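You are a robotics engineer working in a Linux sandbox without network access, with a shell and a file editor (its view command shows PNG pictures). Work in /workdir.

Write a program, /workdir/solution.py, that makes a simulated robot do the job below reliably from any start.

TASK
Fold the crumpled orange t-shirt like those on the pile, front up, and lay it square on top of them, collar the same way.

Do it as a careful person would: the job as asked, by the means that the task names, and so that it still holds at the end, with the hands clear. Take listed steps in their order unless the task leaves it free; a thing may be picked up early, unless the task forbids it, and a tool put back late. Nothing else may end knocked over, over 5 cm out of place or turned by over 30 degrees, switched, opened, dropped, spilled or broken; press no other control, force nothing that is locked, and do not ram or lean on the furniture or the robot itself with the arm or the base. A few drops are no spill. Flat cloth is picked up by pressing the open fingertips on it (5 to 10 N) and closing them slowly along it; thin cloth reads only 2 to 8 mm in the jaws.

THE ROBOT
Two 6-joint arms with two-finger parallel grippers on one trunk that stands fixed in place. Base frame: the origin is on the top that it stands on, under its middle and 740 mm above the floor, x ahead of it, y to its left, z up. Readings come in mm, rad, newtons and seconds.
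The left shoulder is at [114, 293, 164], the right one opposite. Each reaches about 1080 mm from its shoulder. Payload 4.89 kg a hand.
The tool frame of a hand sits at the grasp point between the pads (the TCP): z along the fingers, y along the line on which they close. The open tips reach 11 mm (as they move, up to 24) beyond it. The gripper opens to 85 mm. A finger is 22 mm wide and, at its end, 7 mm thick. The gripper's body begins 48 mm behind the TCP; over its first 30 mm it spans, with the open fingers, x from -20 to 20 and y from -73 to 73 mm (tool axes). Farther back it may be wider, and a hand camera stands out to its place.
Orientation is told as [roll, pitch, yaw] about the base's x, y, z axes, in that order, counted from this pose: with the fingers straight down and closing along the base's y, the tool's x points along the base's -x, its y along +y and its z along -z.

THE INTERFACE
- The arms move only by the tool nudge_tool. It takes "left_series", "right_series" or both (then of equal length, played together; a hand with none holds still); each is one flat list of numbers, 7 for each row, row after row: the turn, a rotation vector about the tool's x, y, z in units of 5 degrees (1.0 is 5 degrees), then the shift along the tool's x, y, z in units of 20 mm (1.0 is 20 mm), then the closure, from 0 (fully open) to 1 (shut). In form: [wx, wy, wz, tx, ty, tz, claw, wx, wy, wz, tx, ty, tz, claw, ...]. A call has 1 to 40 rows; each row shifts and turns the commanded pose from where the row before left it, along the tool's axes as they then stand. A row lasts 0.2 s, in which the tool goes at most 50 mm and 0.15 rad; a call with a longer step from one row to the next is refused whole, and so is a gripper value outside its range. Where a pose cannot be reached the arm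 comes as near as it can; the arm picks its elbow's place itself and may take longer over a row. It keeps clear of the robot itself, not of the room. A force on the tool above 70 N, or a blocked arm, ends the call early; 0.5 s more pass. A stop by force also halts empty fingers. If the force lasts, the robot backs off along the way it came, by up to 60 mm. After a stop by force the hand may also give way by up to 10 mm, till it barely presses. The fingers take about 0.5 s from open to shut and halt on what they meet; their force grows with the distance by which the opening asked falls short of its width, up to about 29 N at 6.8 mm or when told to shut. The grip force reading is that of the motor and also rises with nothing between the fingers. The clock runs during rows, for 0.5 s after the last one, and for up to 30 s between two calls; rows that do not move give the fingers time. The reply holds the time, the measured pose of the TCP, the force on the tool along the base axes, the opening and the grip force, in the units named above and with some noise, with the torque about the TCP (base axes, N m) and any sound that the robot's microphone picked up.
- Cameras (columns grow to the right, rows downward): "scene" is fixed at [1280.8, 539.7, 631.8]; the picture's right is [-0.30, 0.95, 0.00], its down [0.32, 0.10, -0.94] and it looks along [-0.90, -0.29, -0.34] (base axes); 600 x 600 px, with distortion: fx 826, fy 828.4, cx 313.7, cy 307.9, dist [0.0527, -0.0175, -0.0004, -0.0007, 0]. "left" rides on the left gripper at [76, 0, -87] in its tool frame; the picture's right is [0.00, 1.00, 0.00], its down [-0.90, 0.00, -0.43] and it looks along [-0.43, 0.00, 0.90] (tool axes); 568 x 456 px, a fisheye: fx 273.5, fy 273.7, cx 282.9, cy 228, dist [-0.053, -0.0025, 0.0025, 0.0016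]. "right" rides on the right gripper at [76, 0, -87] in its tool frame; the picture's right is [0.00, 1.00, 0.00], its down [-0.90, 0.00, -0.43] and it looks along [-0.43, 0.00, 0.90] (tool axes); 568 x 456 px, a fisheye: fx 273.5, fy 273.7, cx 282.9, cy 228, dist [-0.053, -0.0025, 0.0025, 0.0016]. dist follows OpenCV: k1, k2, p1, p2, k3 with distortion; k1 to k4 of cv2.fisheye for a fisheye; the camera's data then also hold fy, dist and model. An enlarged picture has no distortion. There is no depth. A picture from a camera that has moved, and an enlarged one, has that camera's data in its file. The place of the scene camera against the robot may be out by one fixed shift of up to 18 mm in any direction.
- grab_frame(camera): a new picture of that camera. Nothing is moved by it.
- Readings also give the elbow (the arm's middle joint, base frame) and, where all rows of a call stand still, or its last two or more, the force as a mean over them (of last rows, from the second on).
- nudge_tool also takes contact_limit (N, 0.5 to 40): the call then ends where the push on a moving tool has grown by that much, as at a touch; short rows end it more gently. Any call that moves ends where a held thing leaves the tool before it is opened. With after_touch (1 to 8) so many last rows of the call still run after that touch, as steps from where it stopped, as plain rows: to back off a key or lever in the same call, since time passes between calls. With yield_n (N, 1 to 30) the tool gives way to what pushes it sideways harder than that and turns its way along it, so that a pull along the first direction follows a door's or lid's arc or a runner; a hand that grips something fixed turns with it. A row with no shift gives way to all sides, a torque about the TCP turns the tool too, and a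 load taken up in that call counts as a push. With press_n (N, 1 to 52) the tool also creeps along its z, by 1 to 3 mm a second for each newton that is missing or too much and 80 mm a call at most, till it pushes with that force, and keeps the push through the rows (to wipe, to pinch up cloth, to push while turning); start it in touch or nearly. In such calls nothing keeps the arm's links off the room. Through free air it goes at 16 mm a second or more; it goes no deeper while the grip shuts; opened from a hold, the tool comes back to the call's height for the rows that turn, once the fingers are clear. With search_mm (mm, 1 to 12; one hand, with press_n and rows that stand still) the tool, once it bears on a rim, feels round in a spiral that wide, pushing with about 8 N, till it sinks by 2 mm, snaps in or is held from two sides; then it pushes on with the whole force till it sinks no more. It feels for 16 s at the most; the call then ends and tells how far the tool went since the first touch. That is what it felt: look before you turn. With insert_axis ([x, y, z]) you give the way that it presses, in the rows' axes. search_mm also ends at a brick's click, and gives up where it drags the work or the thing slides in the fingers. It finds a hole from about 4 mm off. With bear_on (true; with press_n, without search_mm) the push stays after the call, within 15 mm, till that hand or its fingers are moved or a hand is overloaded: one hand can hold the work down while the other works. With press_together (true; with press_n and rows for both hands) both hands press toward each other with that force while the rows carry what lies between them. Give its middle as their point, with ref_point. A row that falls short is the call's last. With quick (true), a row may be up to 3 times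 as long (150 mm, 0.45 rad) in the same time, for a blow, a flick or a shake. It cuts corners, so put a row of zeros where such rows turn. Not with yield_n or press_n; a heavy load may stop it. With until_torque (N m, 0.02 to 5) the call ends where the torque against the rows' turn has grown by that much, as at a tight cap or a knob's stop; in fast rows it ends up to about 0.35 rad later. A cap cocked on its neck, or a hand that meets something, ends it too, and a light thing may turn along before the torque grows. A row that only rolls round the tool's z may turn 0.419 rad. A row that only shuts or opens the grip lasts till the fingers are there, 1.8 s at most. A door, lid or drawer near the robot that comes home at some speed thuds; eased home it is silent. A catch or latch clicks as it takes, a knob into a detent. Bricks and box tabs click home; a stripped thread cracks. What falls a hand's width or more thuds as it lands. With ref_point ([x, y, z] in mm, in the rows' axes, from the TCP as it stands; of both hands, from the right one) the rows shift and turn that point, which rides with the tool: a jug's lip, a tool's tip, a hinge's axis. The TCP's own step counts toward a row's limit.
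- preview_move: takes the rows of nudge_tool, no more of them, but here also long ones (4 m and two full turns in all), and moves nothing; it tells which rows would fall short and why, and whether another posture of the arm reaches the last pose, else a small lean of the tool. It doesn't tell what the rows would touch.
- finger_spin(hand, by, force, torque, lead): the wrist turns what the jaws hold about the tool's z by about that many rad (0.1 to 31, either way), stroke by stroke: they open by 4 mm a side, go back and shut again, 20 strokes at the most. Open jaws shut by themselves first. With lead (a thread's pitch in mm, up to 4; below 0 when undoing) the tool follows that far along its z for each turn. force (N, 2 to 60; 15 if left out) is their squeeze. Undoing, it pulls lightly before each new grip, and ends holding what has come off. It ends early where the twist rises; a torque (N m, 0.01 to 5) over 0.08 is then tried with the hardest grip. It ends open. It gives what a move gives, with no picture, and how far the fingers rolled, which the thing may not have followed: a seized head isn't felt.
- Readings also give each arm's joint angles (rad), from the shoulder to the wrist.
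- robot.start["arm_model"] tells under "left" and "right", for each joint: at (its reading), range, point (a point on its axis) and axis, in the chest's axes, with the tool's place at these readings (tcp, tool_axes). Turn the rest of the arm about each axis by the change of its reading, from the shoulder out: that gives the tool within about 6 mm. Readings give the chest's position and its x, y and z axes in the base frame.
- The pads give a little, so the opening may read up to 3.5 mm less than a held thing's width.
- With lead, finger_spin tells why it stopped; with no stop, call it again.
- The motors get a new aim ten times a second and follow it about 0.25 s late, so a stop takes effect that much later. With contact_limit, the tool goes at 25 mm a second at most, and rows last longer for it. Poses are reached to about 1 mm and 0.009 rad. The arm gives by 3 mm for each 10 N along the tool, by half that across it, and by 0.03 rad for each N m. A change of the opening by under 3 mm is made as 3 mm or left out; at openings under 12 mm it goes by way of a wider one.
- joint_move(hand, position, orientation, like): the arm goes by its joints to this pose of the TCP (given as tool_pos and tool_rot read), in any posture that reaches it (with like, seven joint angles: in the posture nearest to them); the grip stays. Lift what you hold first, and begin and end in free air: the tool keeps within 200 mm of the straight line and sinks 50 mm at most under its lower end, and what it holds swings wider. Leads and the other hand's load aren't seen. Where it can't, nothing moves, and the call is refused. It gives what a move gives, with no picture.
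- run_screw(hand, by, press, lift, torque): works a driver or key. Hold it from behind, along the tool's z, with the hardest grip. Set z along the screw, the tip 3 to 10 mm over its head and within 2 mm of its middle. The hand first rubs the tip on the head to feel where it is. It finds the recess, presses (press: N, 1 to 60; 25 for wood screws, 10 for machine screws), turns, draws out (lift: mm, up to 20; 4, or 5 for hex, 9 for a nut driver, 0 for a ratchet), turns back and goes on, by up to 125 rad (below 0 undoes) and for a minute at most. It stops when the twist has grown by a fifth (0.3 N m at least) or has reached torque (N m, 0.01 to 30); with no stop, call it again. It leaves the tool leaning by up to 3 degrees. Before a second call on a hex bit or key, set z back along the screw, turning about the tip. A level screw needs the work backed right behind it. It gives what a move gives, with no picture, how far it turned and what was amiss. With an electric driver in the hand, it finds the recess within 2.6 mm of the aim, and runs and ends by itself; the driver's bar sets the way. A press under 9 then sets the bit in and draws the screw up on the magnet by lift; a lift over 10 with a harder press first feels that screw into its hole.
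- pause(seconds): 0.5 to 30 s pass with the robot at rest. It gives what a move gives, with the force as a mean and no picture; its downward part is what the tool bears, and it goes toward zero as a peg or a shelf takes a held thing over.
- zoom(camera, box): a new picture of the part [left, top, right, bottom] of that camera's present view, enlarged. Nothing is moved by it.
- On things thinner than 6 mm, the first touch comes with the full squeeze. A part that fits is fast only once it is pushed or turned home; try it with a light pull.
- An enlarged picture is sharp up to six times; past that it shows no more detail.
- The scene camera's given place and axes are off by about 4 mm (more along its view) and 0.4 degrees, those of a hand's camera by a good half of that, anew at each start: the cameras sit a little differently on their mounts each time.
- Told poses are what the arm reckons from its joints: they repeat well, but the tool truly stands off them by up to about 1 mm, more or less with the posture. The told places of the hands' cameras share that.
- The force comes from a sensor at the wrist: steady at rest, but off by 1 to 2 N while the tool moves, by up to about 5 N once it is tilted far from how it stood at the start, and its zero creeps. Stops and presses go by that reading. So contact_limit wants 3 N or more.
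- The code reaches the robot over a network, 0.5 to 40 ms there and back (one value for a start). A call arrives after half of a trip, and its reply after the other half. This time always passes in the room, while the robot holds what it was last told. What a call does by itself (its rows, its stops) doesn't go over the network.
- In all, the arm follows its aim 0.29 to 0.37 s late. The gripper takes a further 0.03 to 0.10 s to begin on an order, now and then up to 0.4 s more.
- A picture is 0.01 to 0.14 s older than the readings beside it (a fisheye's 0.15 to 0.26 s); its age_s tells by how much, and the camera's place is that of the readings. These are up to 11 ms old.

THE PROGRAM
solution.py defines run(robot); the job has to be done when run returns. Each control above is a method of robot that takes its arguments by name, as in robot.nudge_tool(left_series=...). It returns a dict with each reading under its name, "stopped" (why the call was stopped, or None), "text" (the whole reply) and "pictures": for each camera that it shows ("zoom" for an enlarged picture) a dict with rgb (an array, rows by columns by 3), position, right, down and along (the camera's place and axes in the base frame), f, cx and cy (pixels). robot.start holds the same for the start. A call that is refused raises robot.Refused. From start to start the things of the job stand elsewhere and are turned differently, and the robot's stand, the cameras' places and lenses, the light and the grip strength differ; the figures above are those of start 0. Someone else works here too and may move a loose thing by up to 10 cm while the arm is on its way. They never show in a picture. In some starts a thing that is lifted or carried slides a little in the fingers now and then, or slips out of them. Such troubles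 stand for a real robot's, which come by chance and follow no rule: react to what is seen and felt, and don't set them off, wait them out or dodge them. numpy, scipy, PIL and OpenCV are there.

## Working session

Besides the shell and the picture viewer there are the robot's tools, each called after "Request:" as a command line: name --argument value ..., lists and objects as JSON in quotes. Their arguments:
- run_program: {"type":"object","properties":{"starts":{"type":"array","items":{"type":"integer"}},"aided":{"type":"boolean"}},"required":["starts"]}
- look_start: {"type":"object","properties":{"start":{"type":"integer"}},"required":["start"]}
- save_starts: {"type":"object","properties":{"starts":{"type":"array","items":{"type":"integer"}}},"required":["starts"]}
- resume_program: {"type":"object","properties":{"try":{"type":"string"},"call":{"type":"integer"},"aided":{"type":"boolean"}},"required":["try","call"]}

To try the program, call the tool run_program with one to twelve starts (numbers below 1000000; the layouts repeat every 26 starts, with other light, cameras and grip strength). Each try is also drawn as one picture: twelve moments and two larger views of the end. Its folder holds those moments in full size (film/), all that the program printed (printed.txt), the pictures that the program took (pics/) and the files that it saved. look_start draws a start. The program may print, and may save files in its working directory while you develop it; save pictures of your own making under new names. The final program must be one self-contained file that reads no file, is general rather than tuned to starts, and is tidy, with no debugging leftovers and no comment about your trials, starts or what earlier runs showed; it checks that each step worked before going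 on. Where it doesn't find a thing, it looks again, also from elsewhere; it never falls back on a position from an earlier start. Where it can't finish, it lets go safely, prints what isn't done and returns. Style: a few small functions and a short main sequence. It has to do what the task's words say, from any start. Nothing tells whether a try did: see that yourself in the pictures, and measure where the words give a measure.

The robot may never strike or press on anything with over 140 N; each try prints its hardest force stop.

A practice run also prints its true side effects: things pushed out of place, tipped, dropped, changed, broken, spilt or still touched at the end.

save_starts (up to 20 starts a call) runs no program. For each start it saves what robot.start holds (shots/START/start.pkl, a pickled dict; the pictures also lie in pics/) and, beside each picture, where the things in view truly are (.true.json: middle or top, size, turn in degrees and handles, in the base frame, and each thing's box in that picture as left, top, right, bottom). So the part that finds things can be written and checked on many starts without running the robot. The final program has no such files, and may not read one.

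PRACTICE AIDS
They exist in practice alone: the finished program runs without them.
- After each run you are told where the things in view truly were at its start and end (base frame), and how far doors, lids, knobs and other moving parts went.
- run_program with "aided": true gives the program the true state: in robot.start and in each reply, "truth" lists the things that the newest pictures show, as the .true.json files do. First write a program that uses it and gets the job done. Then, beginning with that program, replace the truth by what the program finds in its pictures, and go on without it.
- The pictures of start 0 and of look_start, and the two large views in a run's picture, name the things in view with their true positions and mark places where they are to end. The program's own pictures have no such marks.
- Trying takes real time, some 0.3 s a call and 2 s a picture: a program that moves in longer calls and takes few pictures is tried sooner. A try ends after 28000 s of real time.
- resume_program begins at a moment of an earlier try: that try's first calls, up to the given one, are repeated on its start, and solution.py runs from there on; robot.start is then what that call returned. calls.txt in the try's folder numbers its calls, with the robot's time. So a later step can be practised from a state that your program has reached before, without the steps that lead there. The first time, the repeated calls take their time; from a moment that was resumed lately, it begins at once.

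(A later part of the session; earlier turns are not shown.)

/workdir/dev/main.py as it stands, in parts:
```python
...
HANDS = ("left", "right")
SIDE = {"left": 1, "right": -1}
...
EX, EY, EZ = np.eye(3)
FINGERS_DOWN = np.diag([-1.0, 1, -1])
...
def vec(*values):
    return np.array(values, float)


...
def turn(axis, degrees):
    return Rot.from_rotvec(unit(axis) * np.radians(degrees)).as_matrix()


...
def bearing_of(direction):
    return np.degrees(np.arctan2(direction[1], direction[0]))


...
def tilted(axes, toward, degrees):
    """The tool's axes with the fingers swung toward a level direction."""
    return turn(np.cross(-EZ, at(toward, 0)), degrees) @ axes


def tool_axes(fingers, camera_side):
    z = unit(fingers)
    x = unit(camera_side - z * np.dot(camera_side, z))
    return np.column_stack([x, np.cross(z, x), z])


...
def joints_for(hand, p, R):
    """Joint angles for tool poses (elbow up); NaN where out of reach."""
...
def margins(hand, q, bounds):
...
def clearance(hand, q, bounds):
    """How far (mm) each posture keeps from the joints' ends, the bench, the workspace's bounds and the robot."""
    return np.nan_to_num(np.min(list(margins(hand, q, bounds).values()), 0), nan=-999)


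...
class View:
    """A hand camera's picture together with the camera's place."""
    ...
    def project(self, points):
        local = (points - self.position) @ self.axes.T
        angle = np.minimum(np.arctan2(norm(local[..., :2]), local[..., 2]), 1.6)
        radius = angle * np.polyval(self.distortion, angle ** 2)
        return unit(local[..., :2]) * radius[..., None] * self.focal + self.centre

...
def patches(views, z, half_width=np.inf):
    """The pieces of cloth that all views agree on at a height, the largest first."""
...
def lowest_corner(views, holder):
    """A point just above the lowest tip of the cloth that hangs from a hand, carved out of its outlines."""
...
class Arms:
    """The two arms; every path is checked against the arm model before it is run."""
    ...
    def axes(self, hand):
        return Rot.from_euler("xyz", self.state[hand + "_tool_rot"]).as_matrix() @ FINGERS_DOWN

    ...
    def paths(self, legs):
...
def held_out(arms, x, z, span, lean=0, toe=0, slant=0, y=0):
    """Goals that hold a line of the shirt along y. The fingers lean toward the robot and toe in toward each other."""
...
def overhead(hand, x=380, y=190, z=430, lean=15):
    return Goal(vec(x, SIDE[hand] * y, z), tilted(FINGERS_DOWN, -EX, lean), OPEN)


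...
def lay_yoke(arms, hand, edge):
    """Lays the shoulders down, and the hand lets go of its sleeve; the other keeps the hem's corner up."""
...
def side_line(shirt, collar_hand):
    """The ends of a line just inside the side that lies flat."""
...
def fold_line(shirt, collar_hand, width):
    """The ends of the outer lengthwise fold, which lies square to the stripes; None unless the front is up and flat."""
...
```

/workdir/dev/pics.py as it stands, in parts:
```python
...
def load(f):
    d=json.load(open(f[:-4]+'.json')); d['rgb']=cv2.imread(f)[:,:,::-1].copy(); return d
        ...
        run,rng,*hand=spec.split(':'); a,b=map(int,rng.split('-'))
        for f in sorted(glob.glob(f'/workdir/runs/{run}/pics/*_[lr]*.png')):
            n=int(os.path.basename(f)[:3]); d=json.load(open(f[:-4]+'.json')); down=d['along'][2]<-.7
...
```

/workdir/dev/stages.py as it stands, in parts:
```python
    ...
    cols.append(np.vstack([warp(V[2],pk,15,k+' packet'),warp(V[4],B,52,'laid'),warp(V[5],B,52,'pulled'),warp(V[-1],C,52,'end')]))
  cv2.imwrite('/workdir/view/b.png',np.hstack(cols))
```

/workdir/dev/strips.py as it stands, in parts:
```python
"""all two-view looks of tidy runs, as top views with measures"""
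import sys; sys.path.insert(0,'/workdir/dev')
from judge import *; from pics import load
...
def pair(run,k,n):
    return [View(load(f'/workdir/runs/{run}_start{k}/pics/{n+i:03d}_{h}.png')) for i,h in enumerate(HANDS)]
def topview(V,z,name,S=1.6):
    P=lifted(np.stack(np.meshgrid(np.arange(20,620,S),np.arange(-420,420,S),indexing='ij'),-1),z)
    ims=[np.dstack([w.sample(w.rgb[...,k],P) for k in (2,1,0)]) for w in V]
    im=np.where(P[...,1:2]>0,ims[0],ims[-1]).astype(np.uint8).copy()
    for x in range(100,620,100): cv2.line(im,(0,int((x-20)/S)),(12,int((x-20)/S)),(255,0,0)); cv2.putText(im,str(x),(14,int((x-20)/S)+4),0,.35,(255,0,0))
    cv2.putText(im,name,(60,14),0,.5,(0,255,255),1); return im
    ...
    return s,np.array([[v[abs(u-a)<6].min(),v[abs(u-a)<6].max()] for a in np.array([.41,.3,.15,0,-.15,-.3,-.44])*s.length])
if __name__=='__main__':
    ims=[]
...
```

View /workdir/view/a.png

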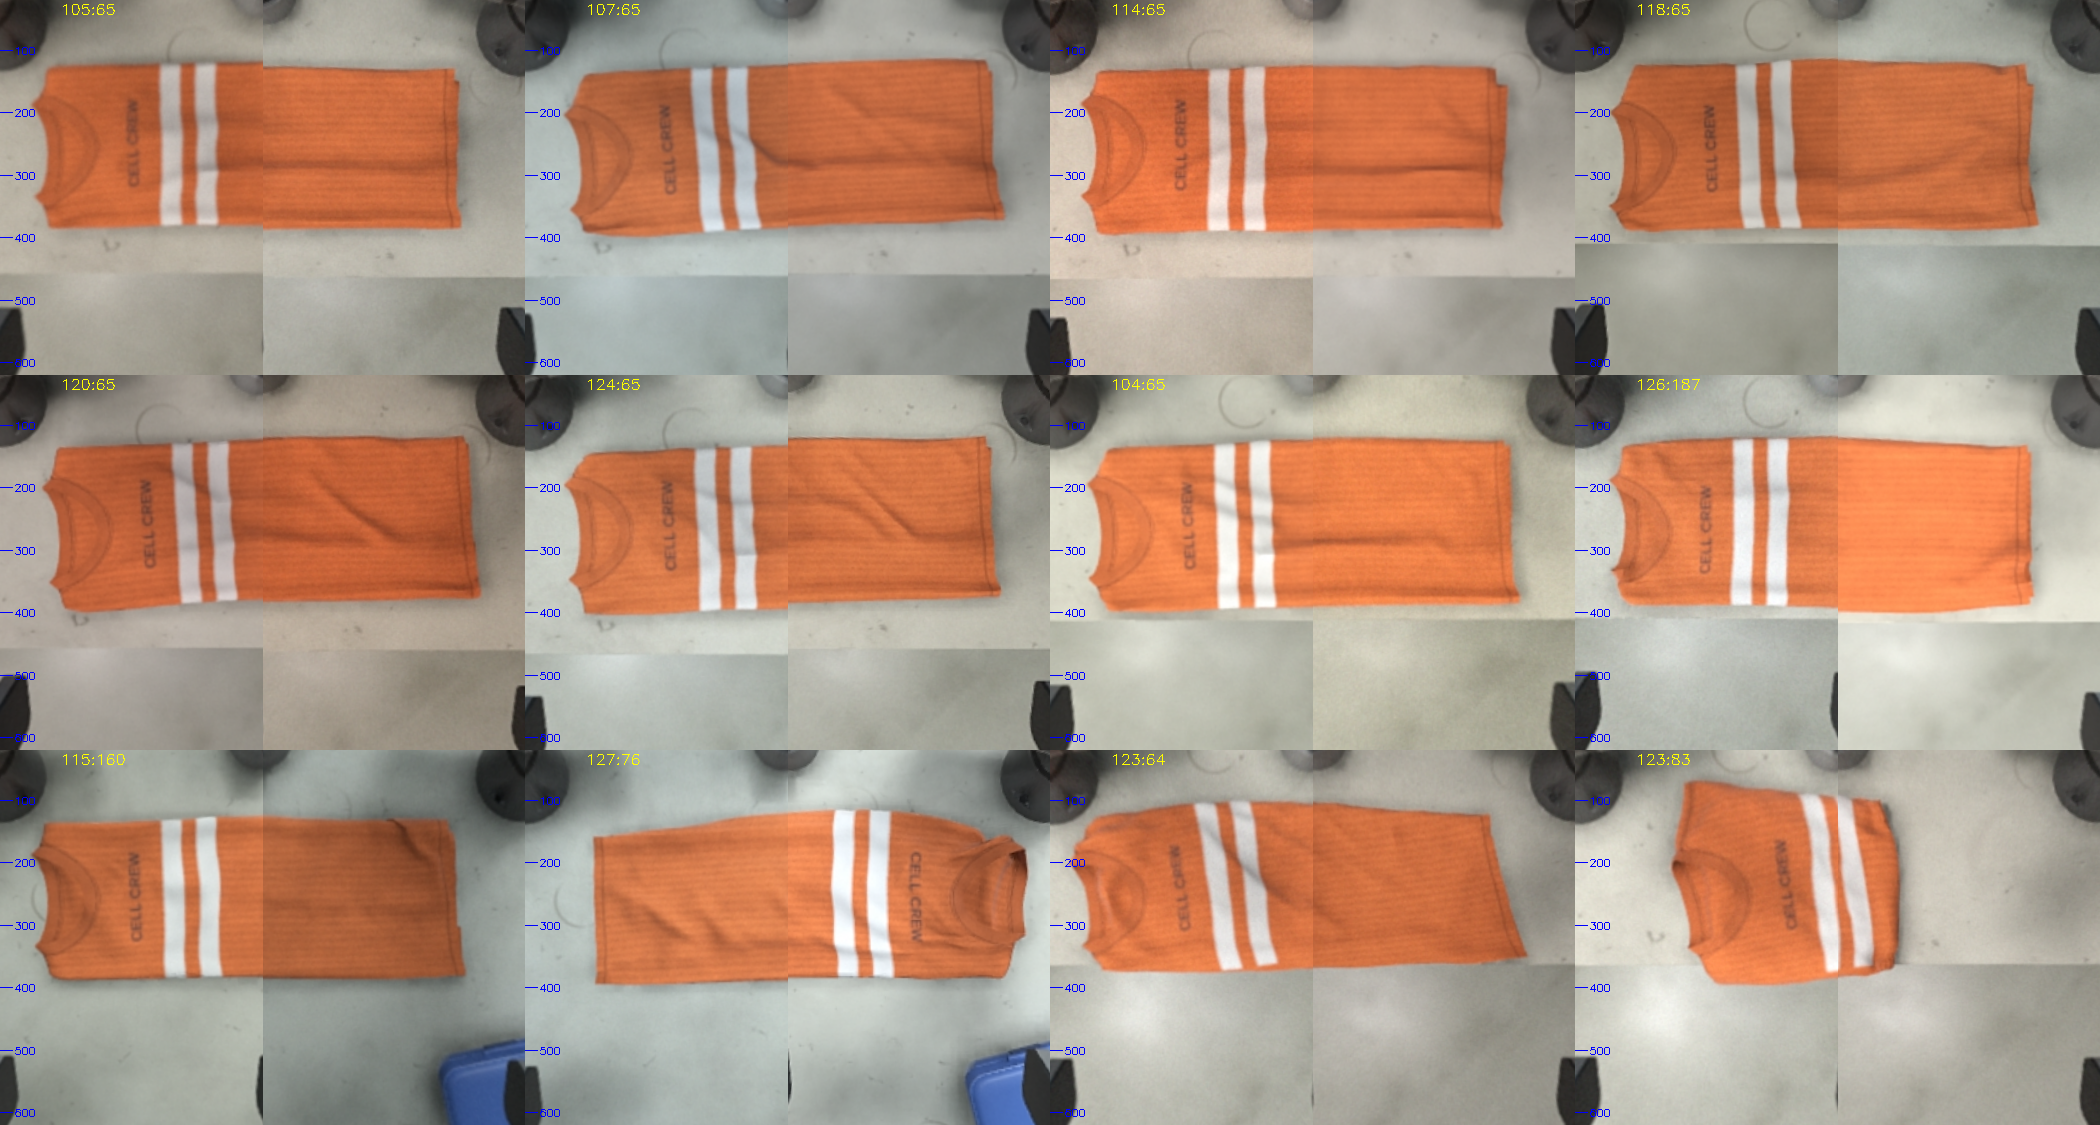

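```bash
cd /workdir && cat > dev/lays.py <<'EOF'
import sys; sys.path.insert(0,'/workdir/dev')
from strips import *
def mark(im,p,c=(255,0,0),S=1.6): cv2.circle(im,(int((p[1]+420)/S),int((p[0]-20)/S)),4,c,-1)
def show(V,name,ch):
    p=patches(V,5,560)[0]; im=topview(V,5,name)
    try:
        f=fold_line(p,ch,270); e=f or side_line(p,ch)
        for q in e.values(): mark(im,q,(255,0,0) if f else (0,255,0))
    except Setback as t: print(t)
    st=p.stripes; print(name,'stripes',len(st),*([np.percentile(st[:,0],[1,99])] if len(st) else []),'x',p.points[:,0].min(),p.points[abs(p.points[:,1])<30,0].max(),'area',p.area)
    return im
def out(ims,c=4):
    while len(ims)%c: ims.append(ims[0]*0)
    cv2.imwrite('/workdir/view/a.png',np.vstack([np.hstack(ims[i:i+c]) for i in range(0,len(ims),c)]))
if __name__=='__main__':
    ims=[]
    for a in sys.argv[2:]:
        k,n,*h=a.split(':'); ims.append(show(pair(sys.argv[1],k,int(n)),a,'left' if h else 'right'))
    out(ims)
EOF
python dev/lays.py 028 105:53 118:53 104:53 115:149 123:52 127:52:l 127:64:l 126:54 126:66 126:149 126:166 126:176
```

```text
105:53 stripes 3637 [204. 392.] x 100.0 474.0 area 204760.0
118:53 stripes 3436 [198. 378.] x 116.0 418.0 area 190032.0
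104:53 stripes 2739 [216. 360.] x 108.0 422.0 area 188524.0
115:149 stripes 2713 [202. 350.] x 100.0 432.0 area 213012.0
123:52 stripes 1479 [222. 306.] x 98.0 378.0 area 156732.0
127:52:l stripes 95 [120.  136.1] x 78.0 426.0 area 190628.0
127:64:l stripes 863 [203.2 252. ] x 96.0 338.0 area 166716.0
126:54 stripes 2179 [206. 326.] x 86.0 384.0 area 127312.0
126:66 stripes 0 x 94.0 368.0 area 150224.0
126:149 stripes 1182 [220. 288.] x 90.0 374.0 area 158108.0
126:166 stripes 269 [128. 148.] x 114.0 424.0 area 192420.0
126:176 stripes 2305 [204.  331.9] x 102.0 398.0 area 181644.0
```

View /workdir/view/a.png

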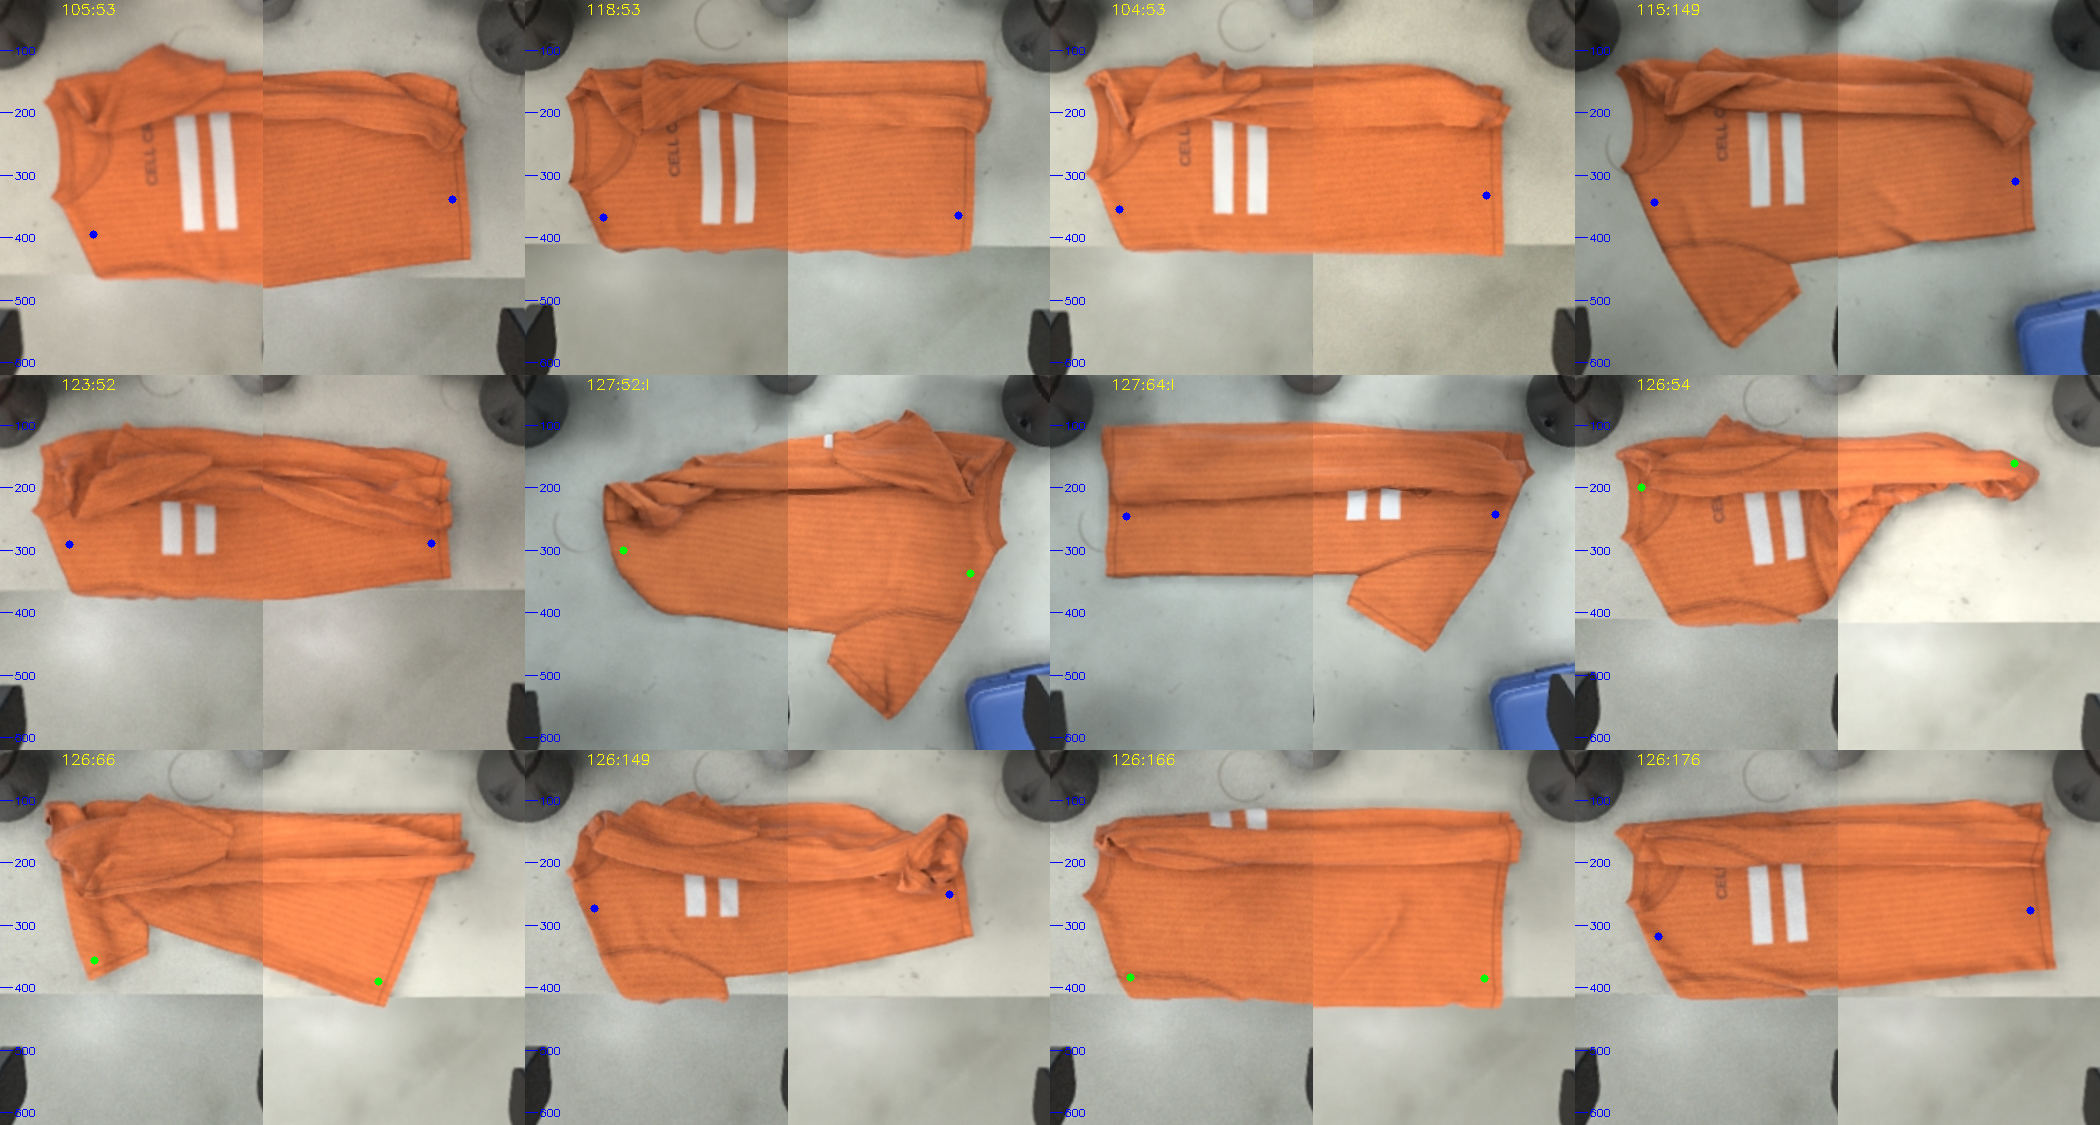

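```bash
cd /workdir && cat > /tmp/r.py <<'EOF'
import sys; sys.path.insert(0,'/workdir/dev')
from main import *
np.set_printoptions(suppress=True,precision=0,linewidth=200)
hand='right'; side=-1
opts=[(l,t,s) for l in range(30,101,6) for t in range(-60,41,6) for s in (0,)]
AX=np.array([tilted(tilted(turn(EZ,s)@tool_axes(-EZ,side*EY),-side*EY,t),-EX,l) for l,t,s in opts])
for y in (320,290,260):
  for z in (250,150,100,65):
    row=[]
    for x in (100,120,140,160,175,200):
        q=joints_for(hand,np.tile(vec(x,side*y,z),(len(AX),1)),AX); c=clearance(hand,q,[-255,900]); i=c.argmax()
        m=margins(hand,q[i],[-255,900]); k=min(m,key=lambda k:m[k][0])
        row.append(f'{x}:{c[i]:4.0f} {opts[i][0]:3d},{opts[i][1]:3d} {k:5s}')
    print(y,z,' | '.join(row))
EOF
python /tmp/r.py
```

```text
320 250 100:  12  96,-60 foot  | 120:  19  96,-54 foot  | 140:  28  96,-48 foot  | 160:  40  96,-60 foot  | 175:  49  96,-60 foot  | 200:  66  96,-42 foot 
320 150 100: -17  30,-54 foot  | 120:  -8  30,-48 foot  | 140:   3  30,-42 foot  | 160:  17  30,-36 foot  | 175:  28  30,-30 foot  | 200:  48  30,-30 foot 
320 100 100: -17  30,-42 foot  | 120:  -8  30,-42 foot  | 140:   3  30,-42 foot  | 160:  17  30,-42 foot  | 175:  28  30,-36 foot  | 200:  47  36,-30 foot 
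320 65 100: -16  90,  0 foot  | 120:  -8  84,  0 foot  | 140:   3  78,  0 foot  | 160:  16  30,-36 foot  | 175:  27  30,-36 foot  | 200:  47  36,-30 foot 
290 250 100:  34  42,-60 foot  | 120:  41  96,-60 foot  | 140:  49  96,-54 foot  | 160:  59  96,-60 foot  | 175:  67  96,-54 foot  | 200:  74  78,-30 upper
290 150 100:  10  30,-60 foot  | 120:  18  30,-54 foot  | 140:  28  30,-48 foot  | 160:  39  30,-42 foot  | 175:  49  30,-36 fore  | 200:  65  78,-42 foot 
290 100 100:  11  30,-42 foot  | 120:  18  30,-42 foot  | 140:  28  36,-36 foot  | 160:  39  42,-30 foot  | 175:  49  30,-36 foot  | 200:  66  48,-24 foot 
290 65 100:  11  72,-24 foot  | 120:  18  30,-36 foot  | 140:  27  30,-36 foot  | 160:  38  30,-36 foot  | 175:  48  30,-36 foot  | 200:  59  36,-24 table
260 250 100:  54  66,-60 upper | 120:  63  78,-60 upper | 140:  69  90,-60 upper | 160:  72  96,-60 fore  | 175:  74  60,-30 upper | 200:  81  66,-18 fore 
260 150 100:  39  30,-60 upper | 120:  45  30,-54 foot  | 140:  53  66,-60 foot  | 160:  62  84,-60 foot  | 175:  71  90,-54 foot  | 200:  77  84,-36 fore 
260 100 100:  40  30,-42 foot  | 120:  46  30,-42 foot  | 140:  54  36,-36 foot  | 160:  63  48,-36 foot  | 175:  70  48,-30 fore  | 200:  78  48,-18 upper
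260 65 100:  39  30,-42 foot  | 120:  45  42,-36 foot  | 140:  53  30,-36 foot  | 160:  57  30,-30 upper | 175:  60  30,-30 fore  | 200:  66  30,-24 table
```

```bash
cd /workdir && cat > /tmp/y.py <<'EOF'
import sys; sys.path.insert(0,'/workdir/dev')
from main import *
import main
np.set_printoptions(suppress=True,precision=0,linewidth=220)
class R: start={}
def arms_at(goals):
    a=Arms(R()); a.state={}; a.bounds=[-255,900]
    for h,g in goals.items():
        a.state[h+'_tool_pos']=g.position; a.state[h+'_tool_rot']=Rot.from_matrix(g.axes@FINGERS_DOWN).as_euler('xyz')
    return a
base=arms_at({h:overhead(h) for h in HANDS})
if __name__=='__main__':
 for edge in (410,):
  for span in (710,740,770,800):
    a=arms_at(held_out(base,300,620,span,10,15))
    def mv(*legs):
        P=a.paths(legs)
        for h in HANDS:
            q=joints_for(h,[p.position for p in P[h]],[p.axes for p in P[h]]); m=margins(h,q,a.bounds); c=clearance(h,q,a.bounds)
            print(span,h,' '.join(f'{c[i]:.0f}{min(m,key=lambda k:m[k][i])[:3]}' for i in range(len(c))))
        print('   ',[P['left'][i].position for i in (15,16,17,18)], P['left'][17].axes[:,2]*100)
        raise Setback
    a.move=mv
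    with suppress(Setback): lay_yoke(a,'left',edge)
EOF
python /tmp/y.py; sed -n 100,118p runs/028_start110/calls.txt | tr '\n' ';'; ls runs/028_start110/film
```

```text
710 left 87for 86for 85for 79bac 66bac 56bac 48bac 29upp 29upp 29upp 17upp 14upp 23upp 31upp 44upp 41upp 44upp 53upp 44foo 39foo 36foo
710 right 87for 87for 87for 86for 82for 73for 64for 56for 56for 56for 72for 86for 89for 89for 85bac 69bac 54bac 41bac 29bac 29bac 29bac
    [array([278., 365., 134.]), array([298., 365., 106.]), array([318., 365.,  78.]), array([338., 365.,  50.])] [-10. -24. -97.]
740 left 86for 85for 84for 83for 73bac 63bac 56bac 30upp 30upp 30upp 17upp 14upp 22upp 32upp 44upp 42upp 45upp 53upp 46foo 39foo 35foo
740 right 87for 86for 86for 86for 80for 69for 59for 51for 51for 51for 67for 82for 88for 88for 89for 73bac 58bac 43bac 31bac 31bac 31bac
    [array([278., 379., 134.]), array([298., 379., 106.]), array([318., 379.,  78.]), array([338., 379.,  50.])] [-10. -24. -97.]
770 left 86for 84for 83for 82for 80bac 71bac 64bac 32upp 32upp 32upp 19upp 16upp 23upp 32upp 45upp 43upp 46upp 55upp 48foo 40foo 35foo
770 right 86for 86for 85for 79for 74for 66for 55for 45for 45for 45for 62for 78for 87for 87for 88for 79bac 62bac 47bac 34bac 34bac 34bac
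    [array([278., 392., 134.]), array([298., 392., 106.]), array([318., 392.,  78.]), array([338., 392.,  50.])] [-10. -24. -97.]
800 left 85for 84for 83for 81for 80for 78for 73upp 34upp 34upp 34upp 21upp 18upp 25upp 33upp 47upp 45upp 49upp 57upp 50foo 42foo 35foo
800 right 86for 85for 79for 72for 65for 60for 48upp 37upp 37upp 37upp 57for 74for 86for 87for 87for 86bac 69bac 53bac 39bac 39bac 39bac
    [array([278., 405., 134.]), array([298., 405., 106.]), array([318., 405.,  78.]), array([338., 405.,  50.])] [-10. -24. -97.]
100 184.5 s nudge_tool;101 184.5 s grab_frame;102 187.1 s nudge_tool;103 188.9 s nudge_tool;104 192.2 s nudge_tool;105 194.5 s nudge_tool;106 199.4 s nudge_tool;107 201.5 s nudge_tool;108 203.8 s nudge_tool;109 203.8 s grab_frame;110 206.0 s nudge_tool;111 208.5 s nudge_tool;112 211.6 s nudge_tool;113 215.9 s nudge_tool;114 216.9 s nudge_tool;115 216.9 s grab_frame;116 218.2 s nudge_tool;117 218.2 s grab_frame;118 220.9 s nudge_tool;00_0s.png
01_23s.png
02_39s.png
03_67s.png
04_93s.png
05_120s.png
06_144s.png
07_182s.png
08_228s.png
09_288s.png
10_341s.png
11_416s.png
```

```bash
cd /workdir && cat > /tmp/h.py <<'EOF'
import sys,glob,os; sys.path.insert(0,'/workdir/dev')
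from main import *; from pics import load
np.set_printoptions(suppress=True,precision=0,linewidth=220)
ims=[]
for spec in sys.argv[1:]:
  run,rng=spec.split(':'); a,b=map(int,rng.split('-')); V=[]
  for f in sorted(glob.glob(f'/workdir/runs/{run}/pics/*_[lr]*.png')):
    n=int(os.path.basename(f)[:3]); d=load(f)
    if not a<=n<=b or d['along'][2]<-.7: continue
    v=View(d); hand='left' if 'left' in f else 'right'; top=vec(320,-SIDE[hand]*165,1020)
    first=abs(bearing_of(v.axes[2])+SIDE[hand]*126)<3 and abs(v.axes[2,2])<.1
    V=[v] if first else V+[v]; im=d['rgb'][...,::-1].copy()
    if len(V)>1:
        try:
            p=lowest_corner(V,top); print(n,p); cv2.circle(im,tuple(v.project(p).astype(int).tolist()),5,(255,0,0),2)
        except Setback as t: print(n,t)
    if v.axes[1,2]>0: im=im[::-1,::-1].copy()
    im=cv2.resize(im[:,60:-60],None,fx=.72,fy=.72,interpolation=cv2.INTER_AREA); cv2.putText(im,f'{run[-3:]} {n} {hand}',(4,14),0,.5,(0,255,255),1); ims.append(im)
c=6
while len(ims)%c: ims.append(ims[0]*0)
cv2.imwrite('/workdir/view/a.png',np.vstack([np.hstack(ims[i:i+c]) for i in range(0,len(ims),c)]))
EOF
python /tmp/h.py 028_start115:20-62 028_start127:100-175
```

```text
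27 [413. -57. 392.]
29 [ 403. -106.  404.]
38 [412. -63. 396.]
41 [ 402. -105.  408.]
49 [412. -64. 396.]
52 [ 402. -106.  408.]
107 the hanging shirt is not in sight
130 the hanging shirt is not in sight
151 [336.  72. 404.]
154 [295. 127. 416.]
161 [334.  74. 404.]
163 [297. 122. 416.]
171 [334.  72. 404.]
173 [295. 122. 416.]
```

View /workdir/view/a.png

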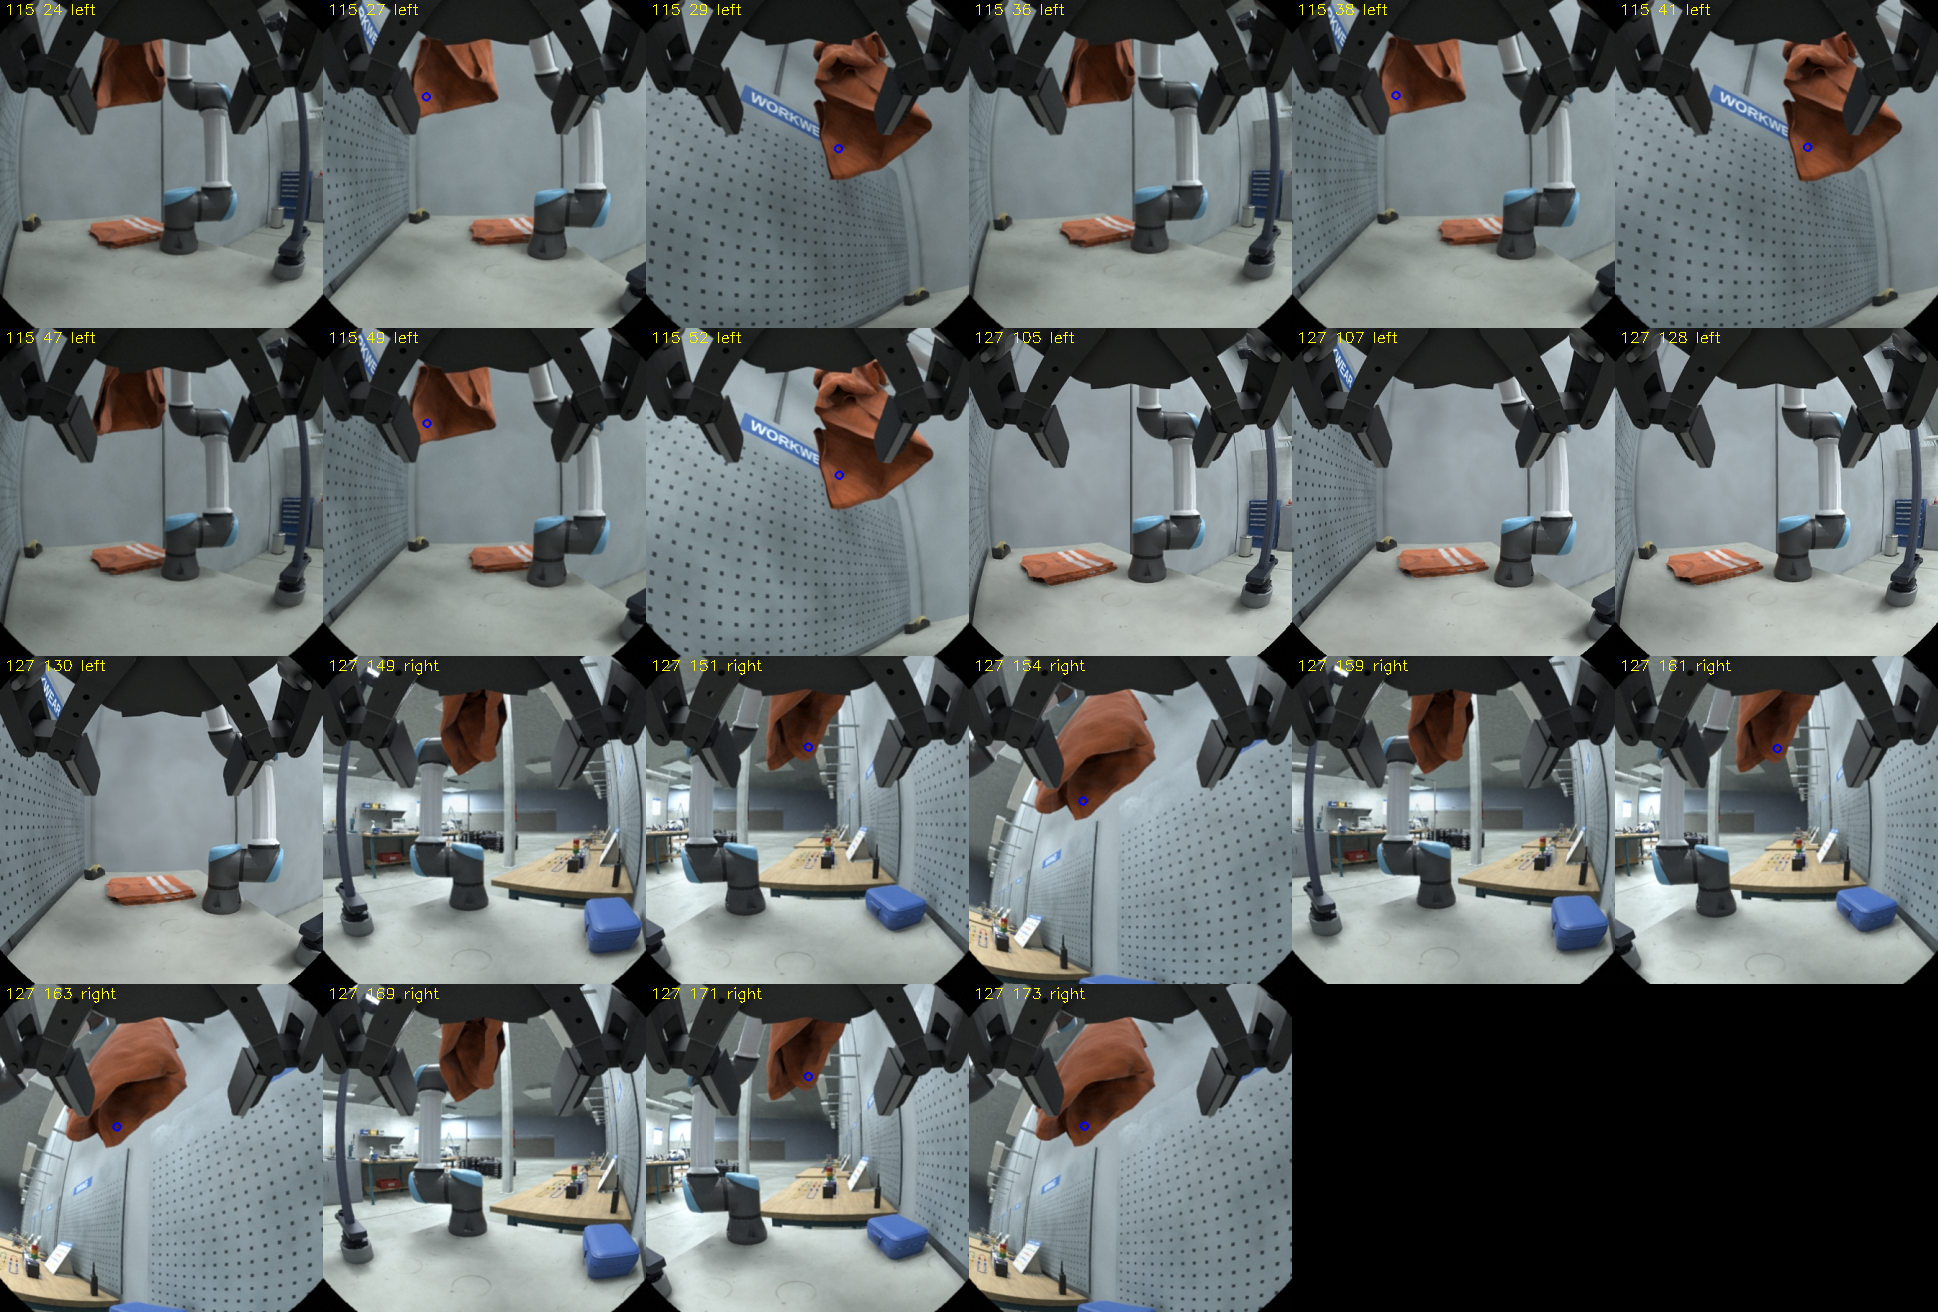

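```bash
cd /workdir && python - <<'EOF'
import cv2,glob,numpy as np
F=sorted(glob.glob('runs/028_start123/film/*.png'))[4:]+sorted(glob.glob('runs/028_start110/film/*.png'))[1:9]
ims=[]
for f in F:
    im=cv2.resize(cv2.imread(f),(480,480),interpolation=cv2.INTER_AREA); cv2.putText(im,f[14:17]+' '+f.split('/')[-1],(4,14),0,.5,(0,255,255),1); ims.append(im)
cv2.imwrite('view/b.png',np.vstack([np.hstack(ims[i:i+4]) for i in range(0,len(ims),4)]))
print(cv2.imread(F[0]).shape)
EOF
```

```text
(400, 640, 3)
```

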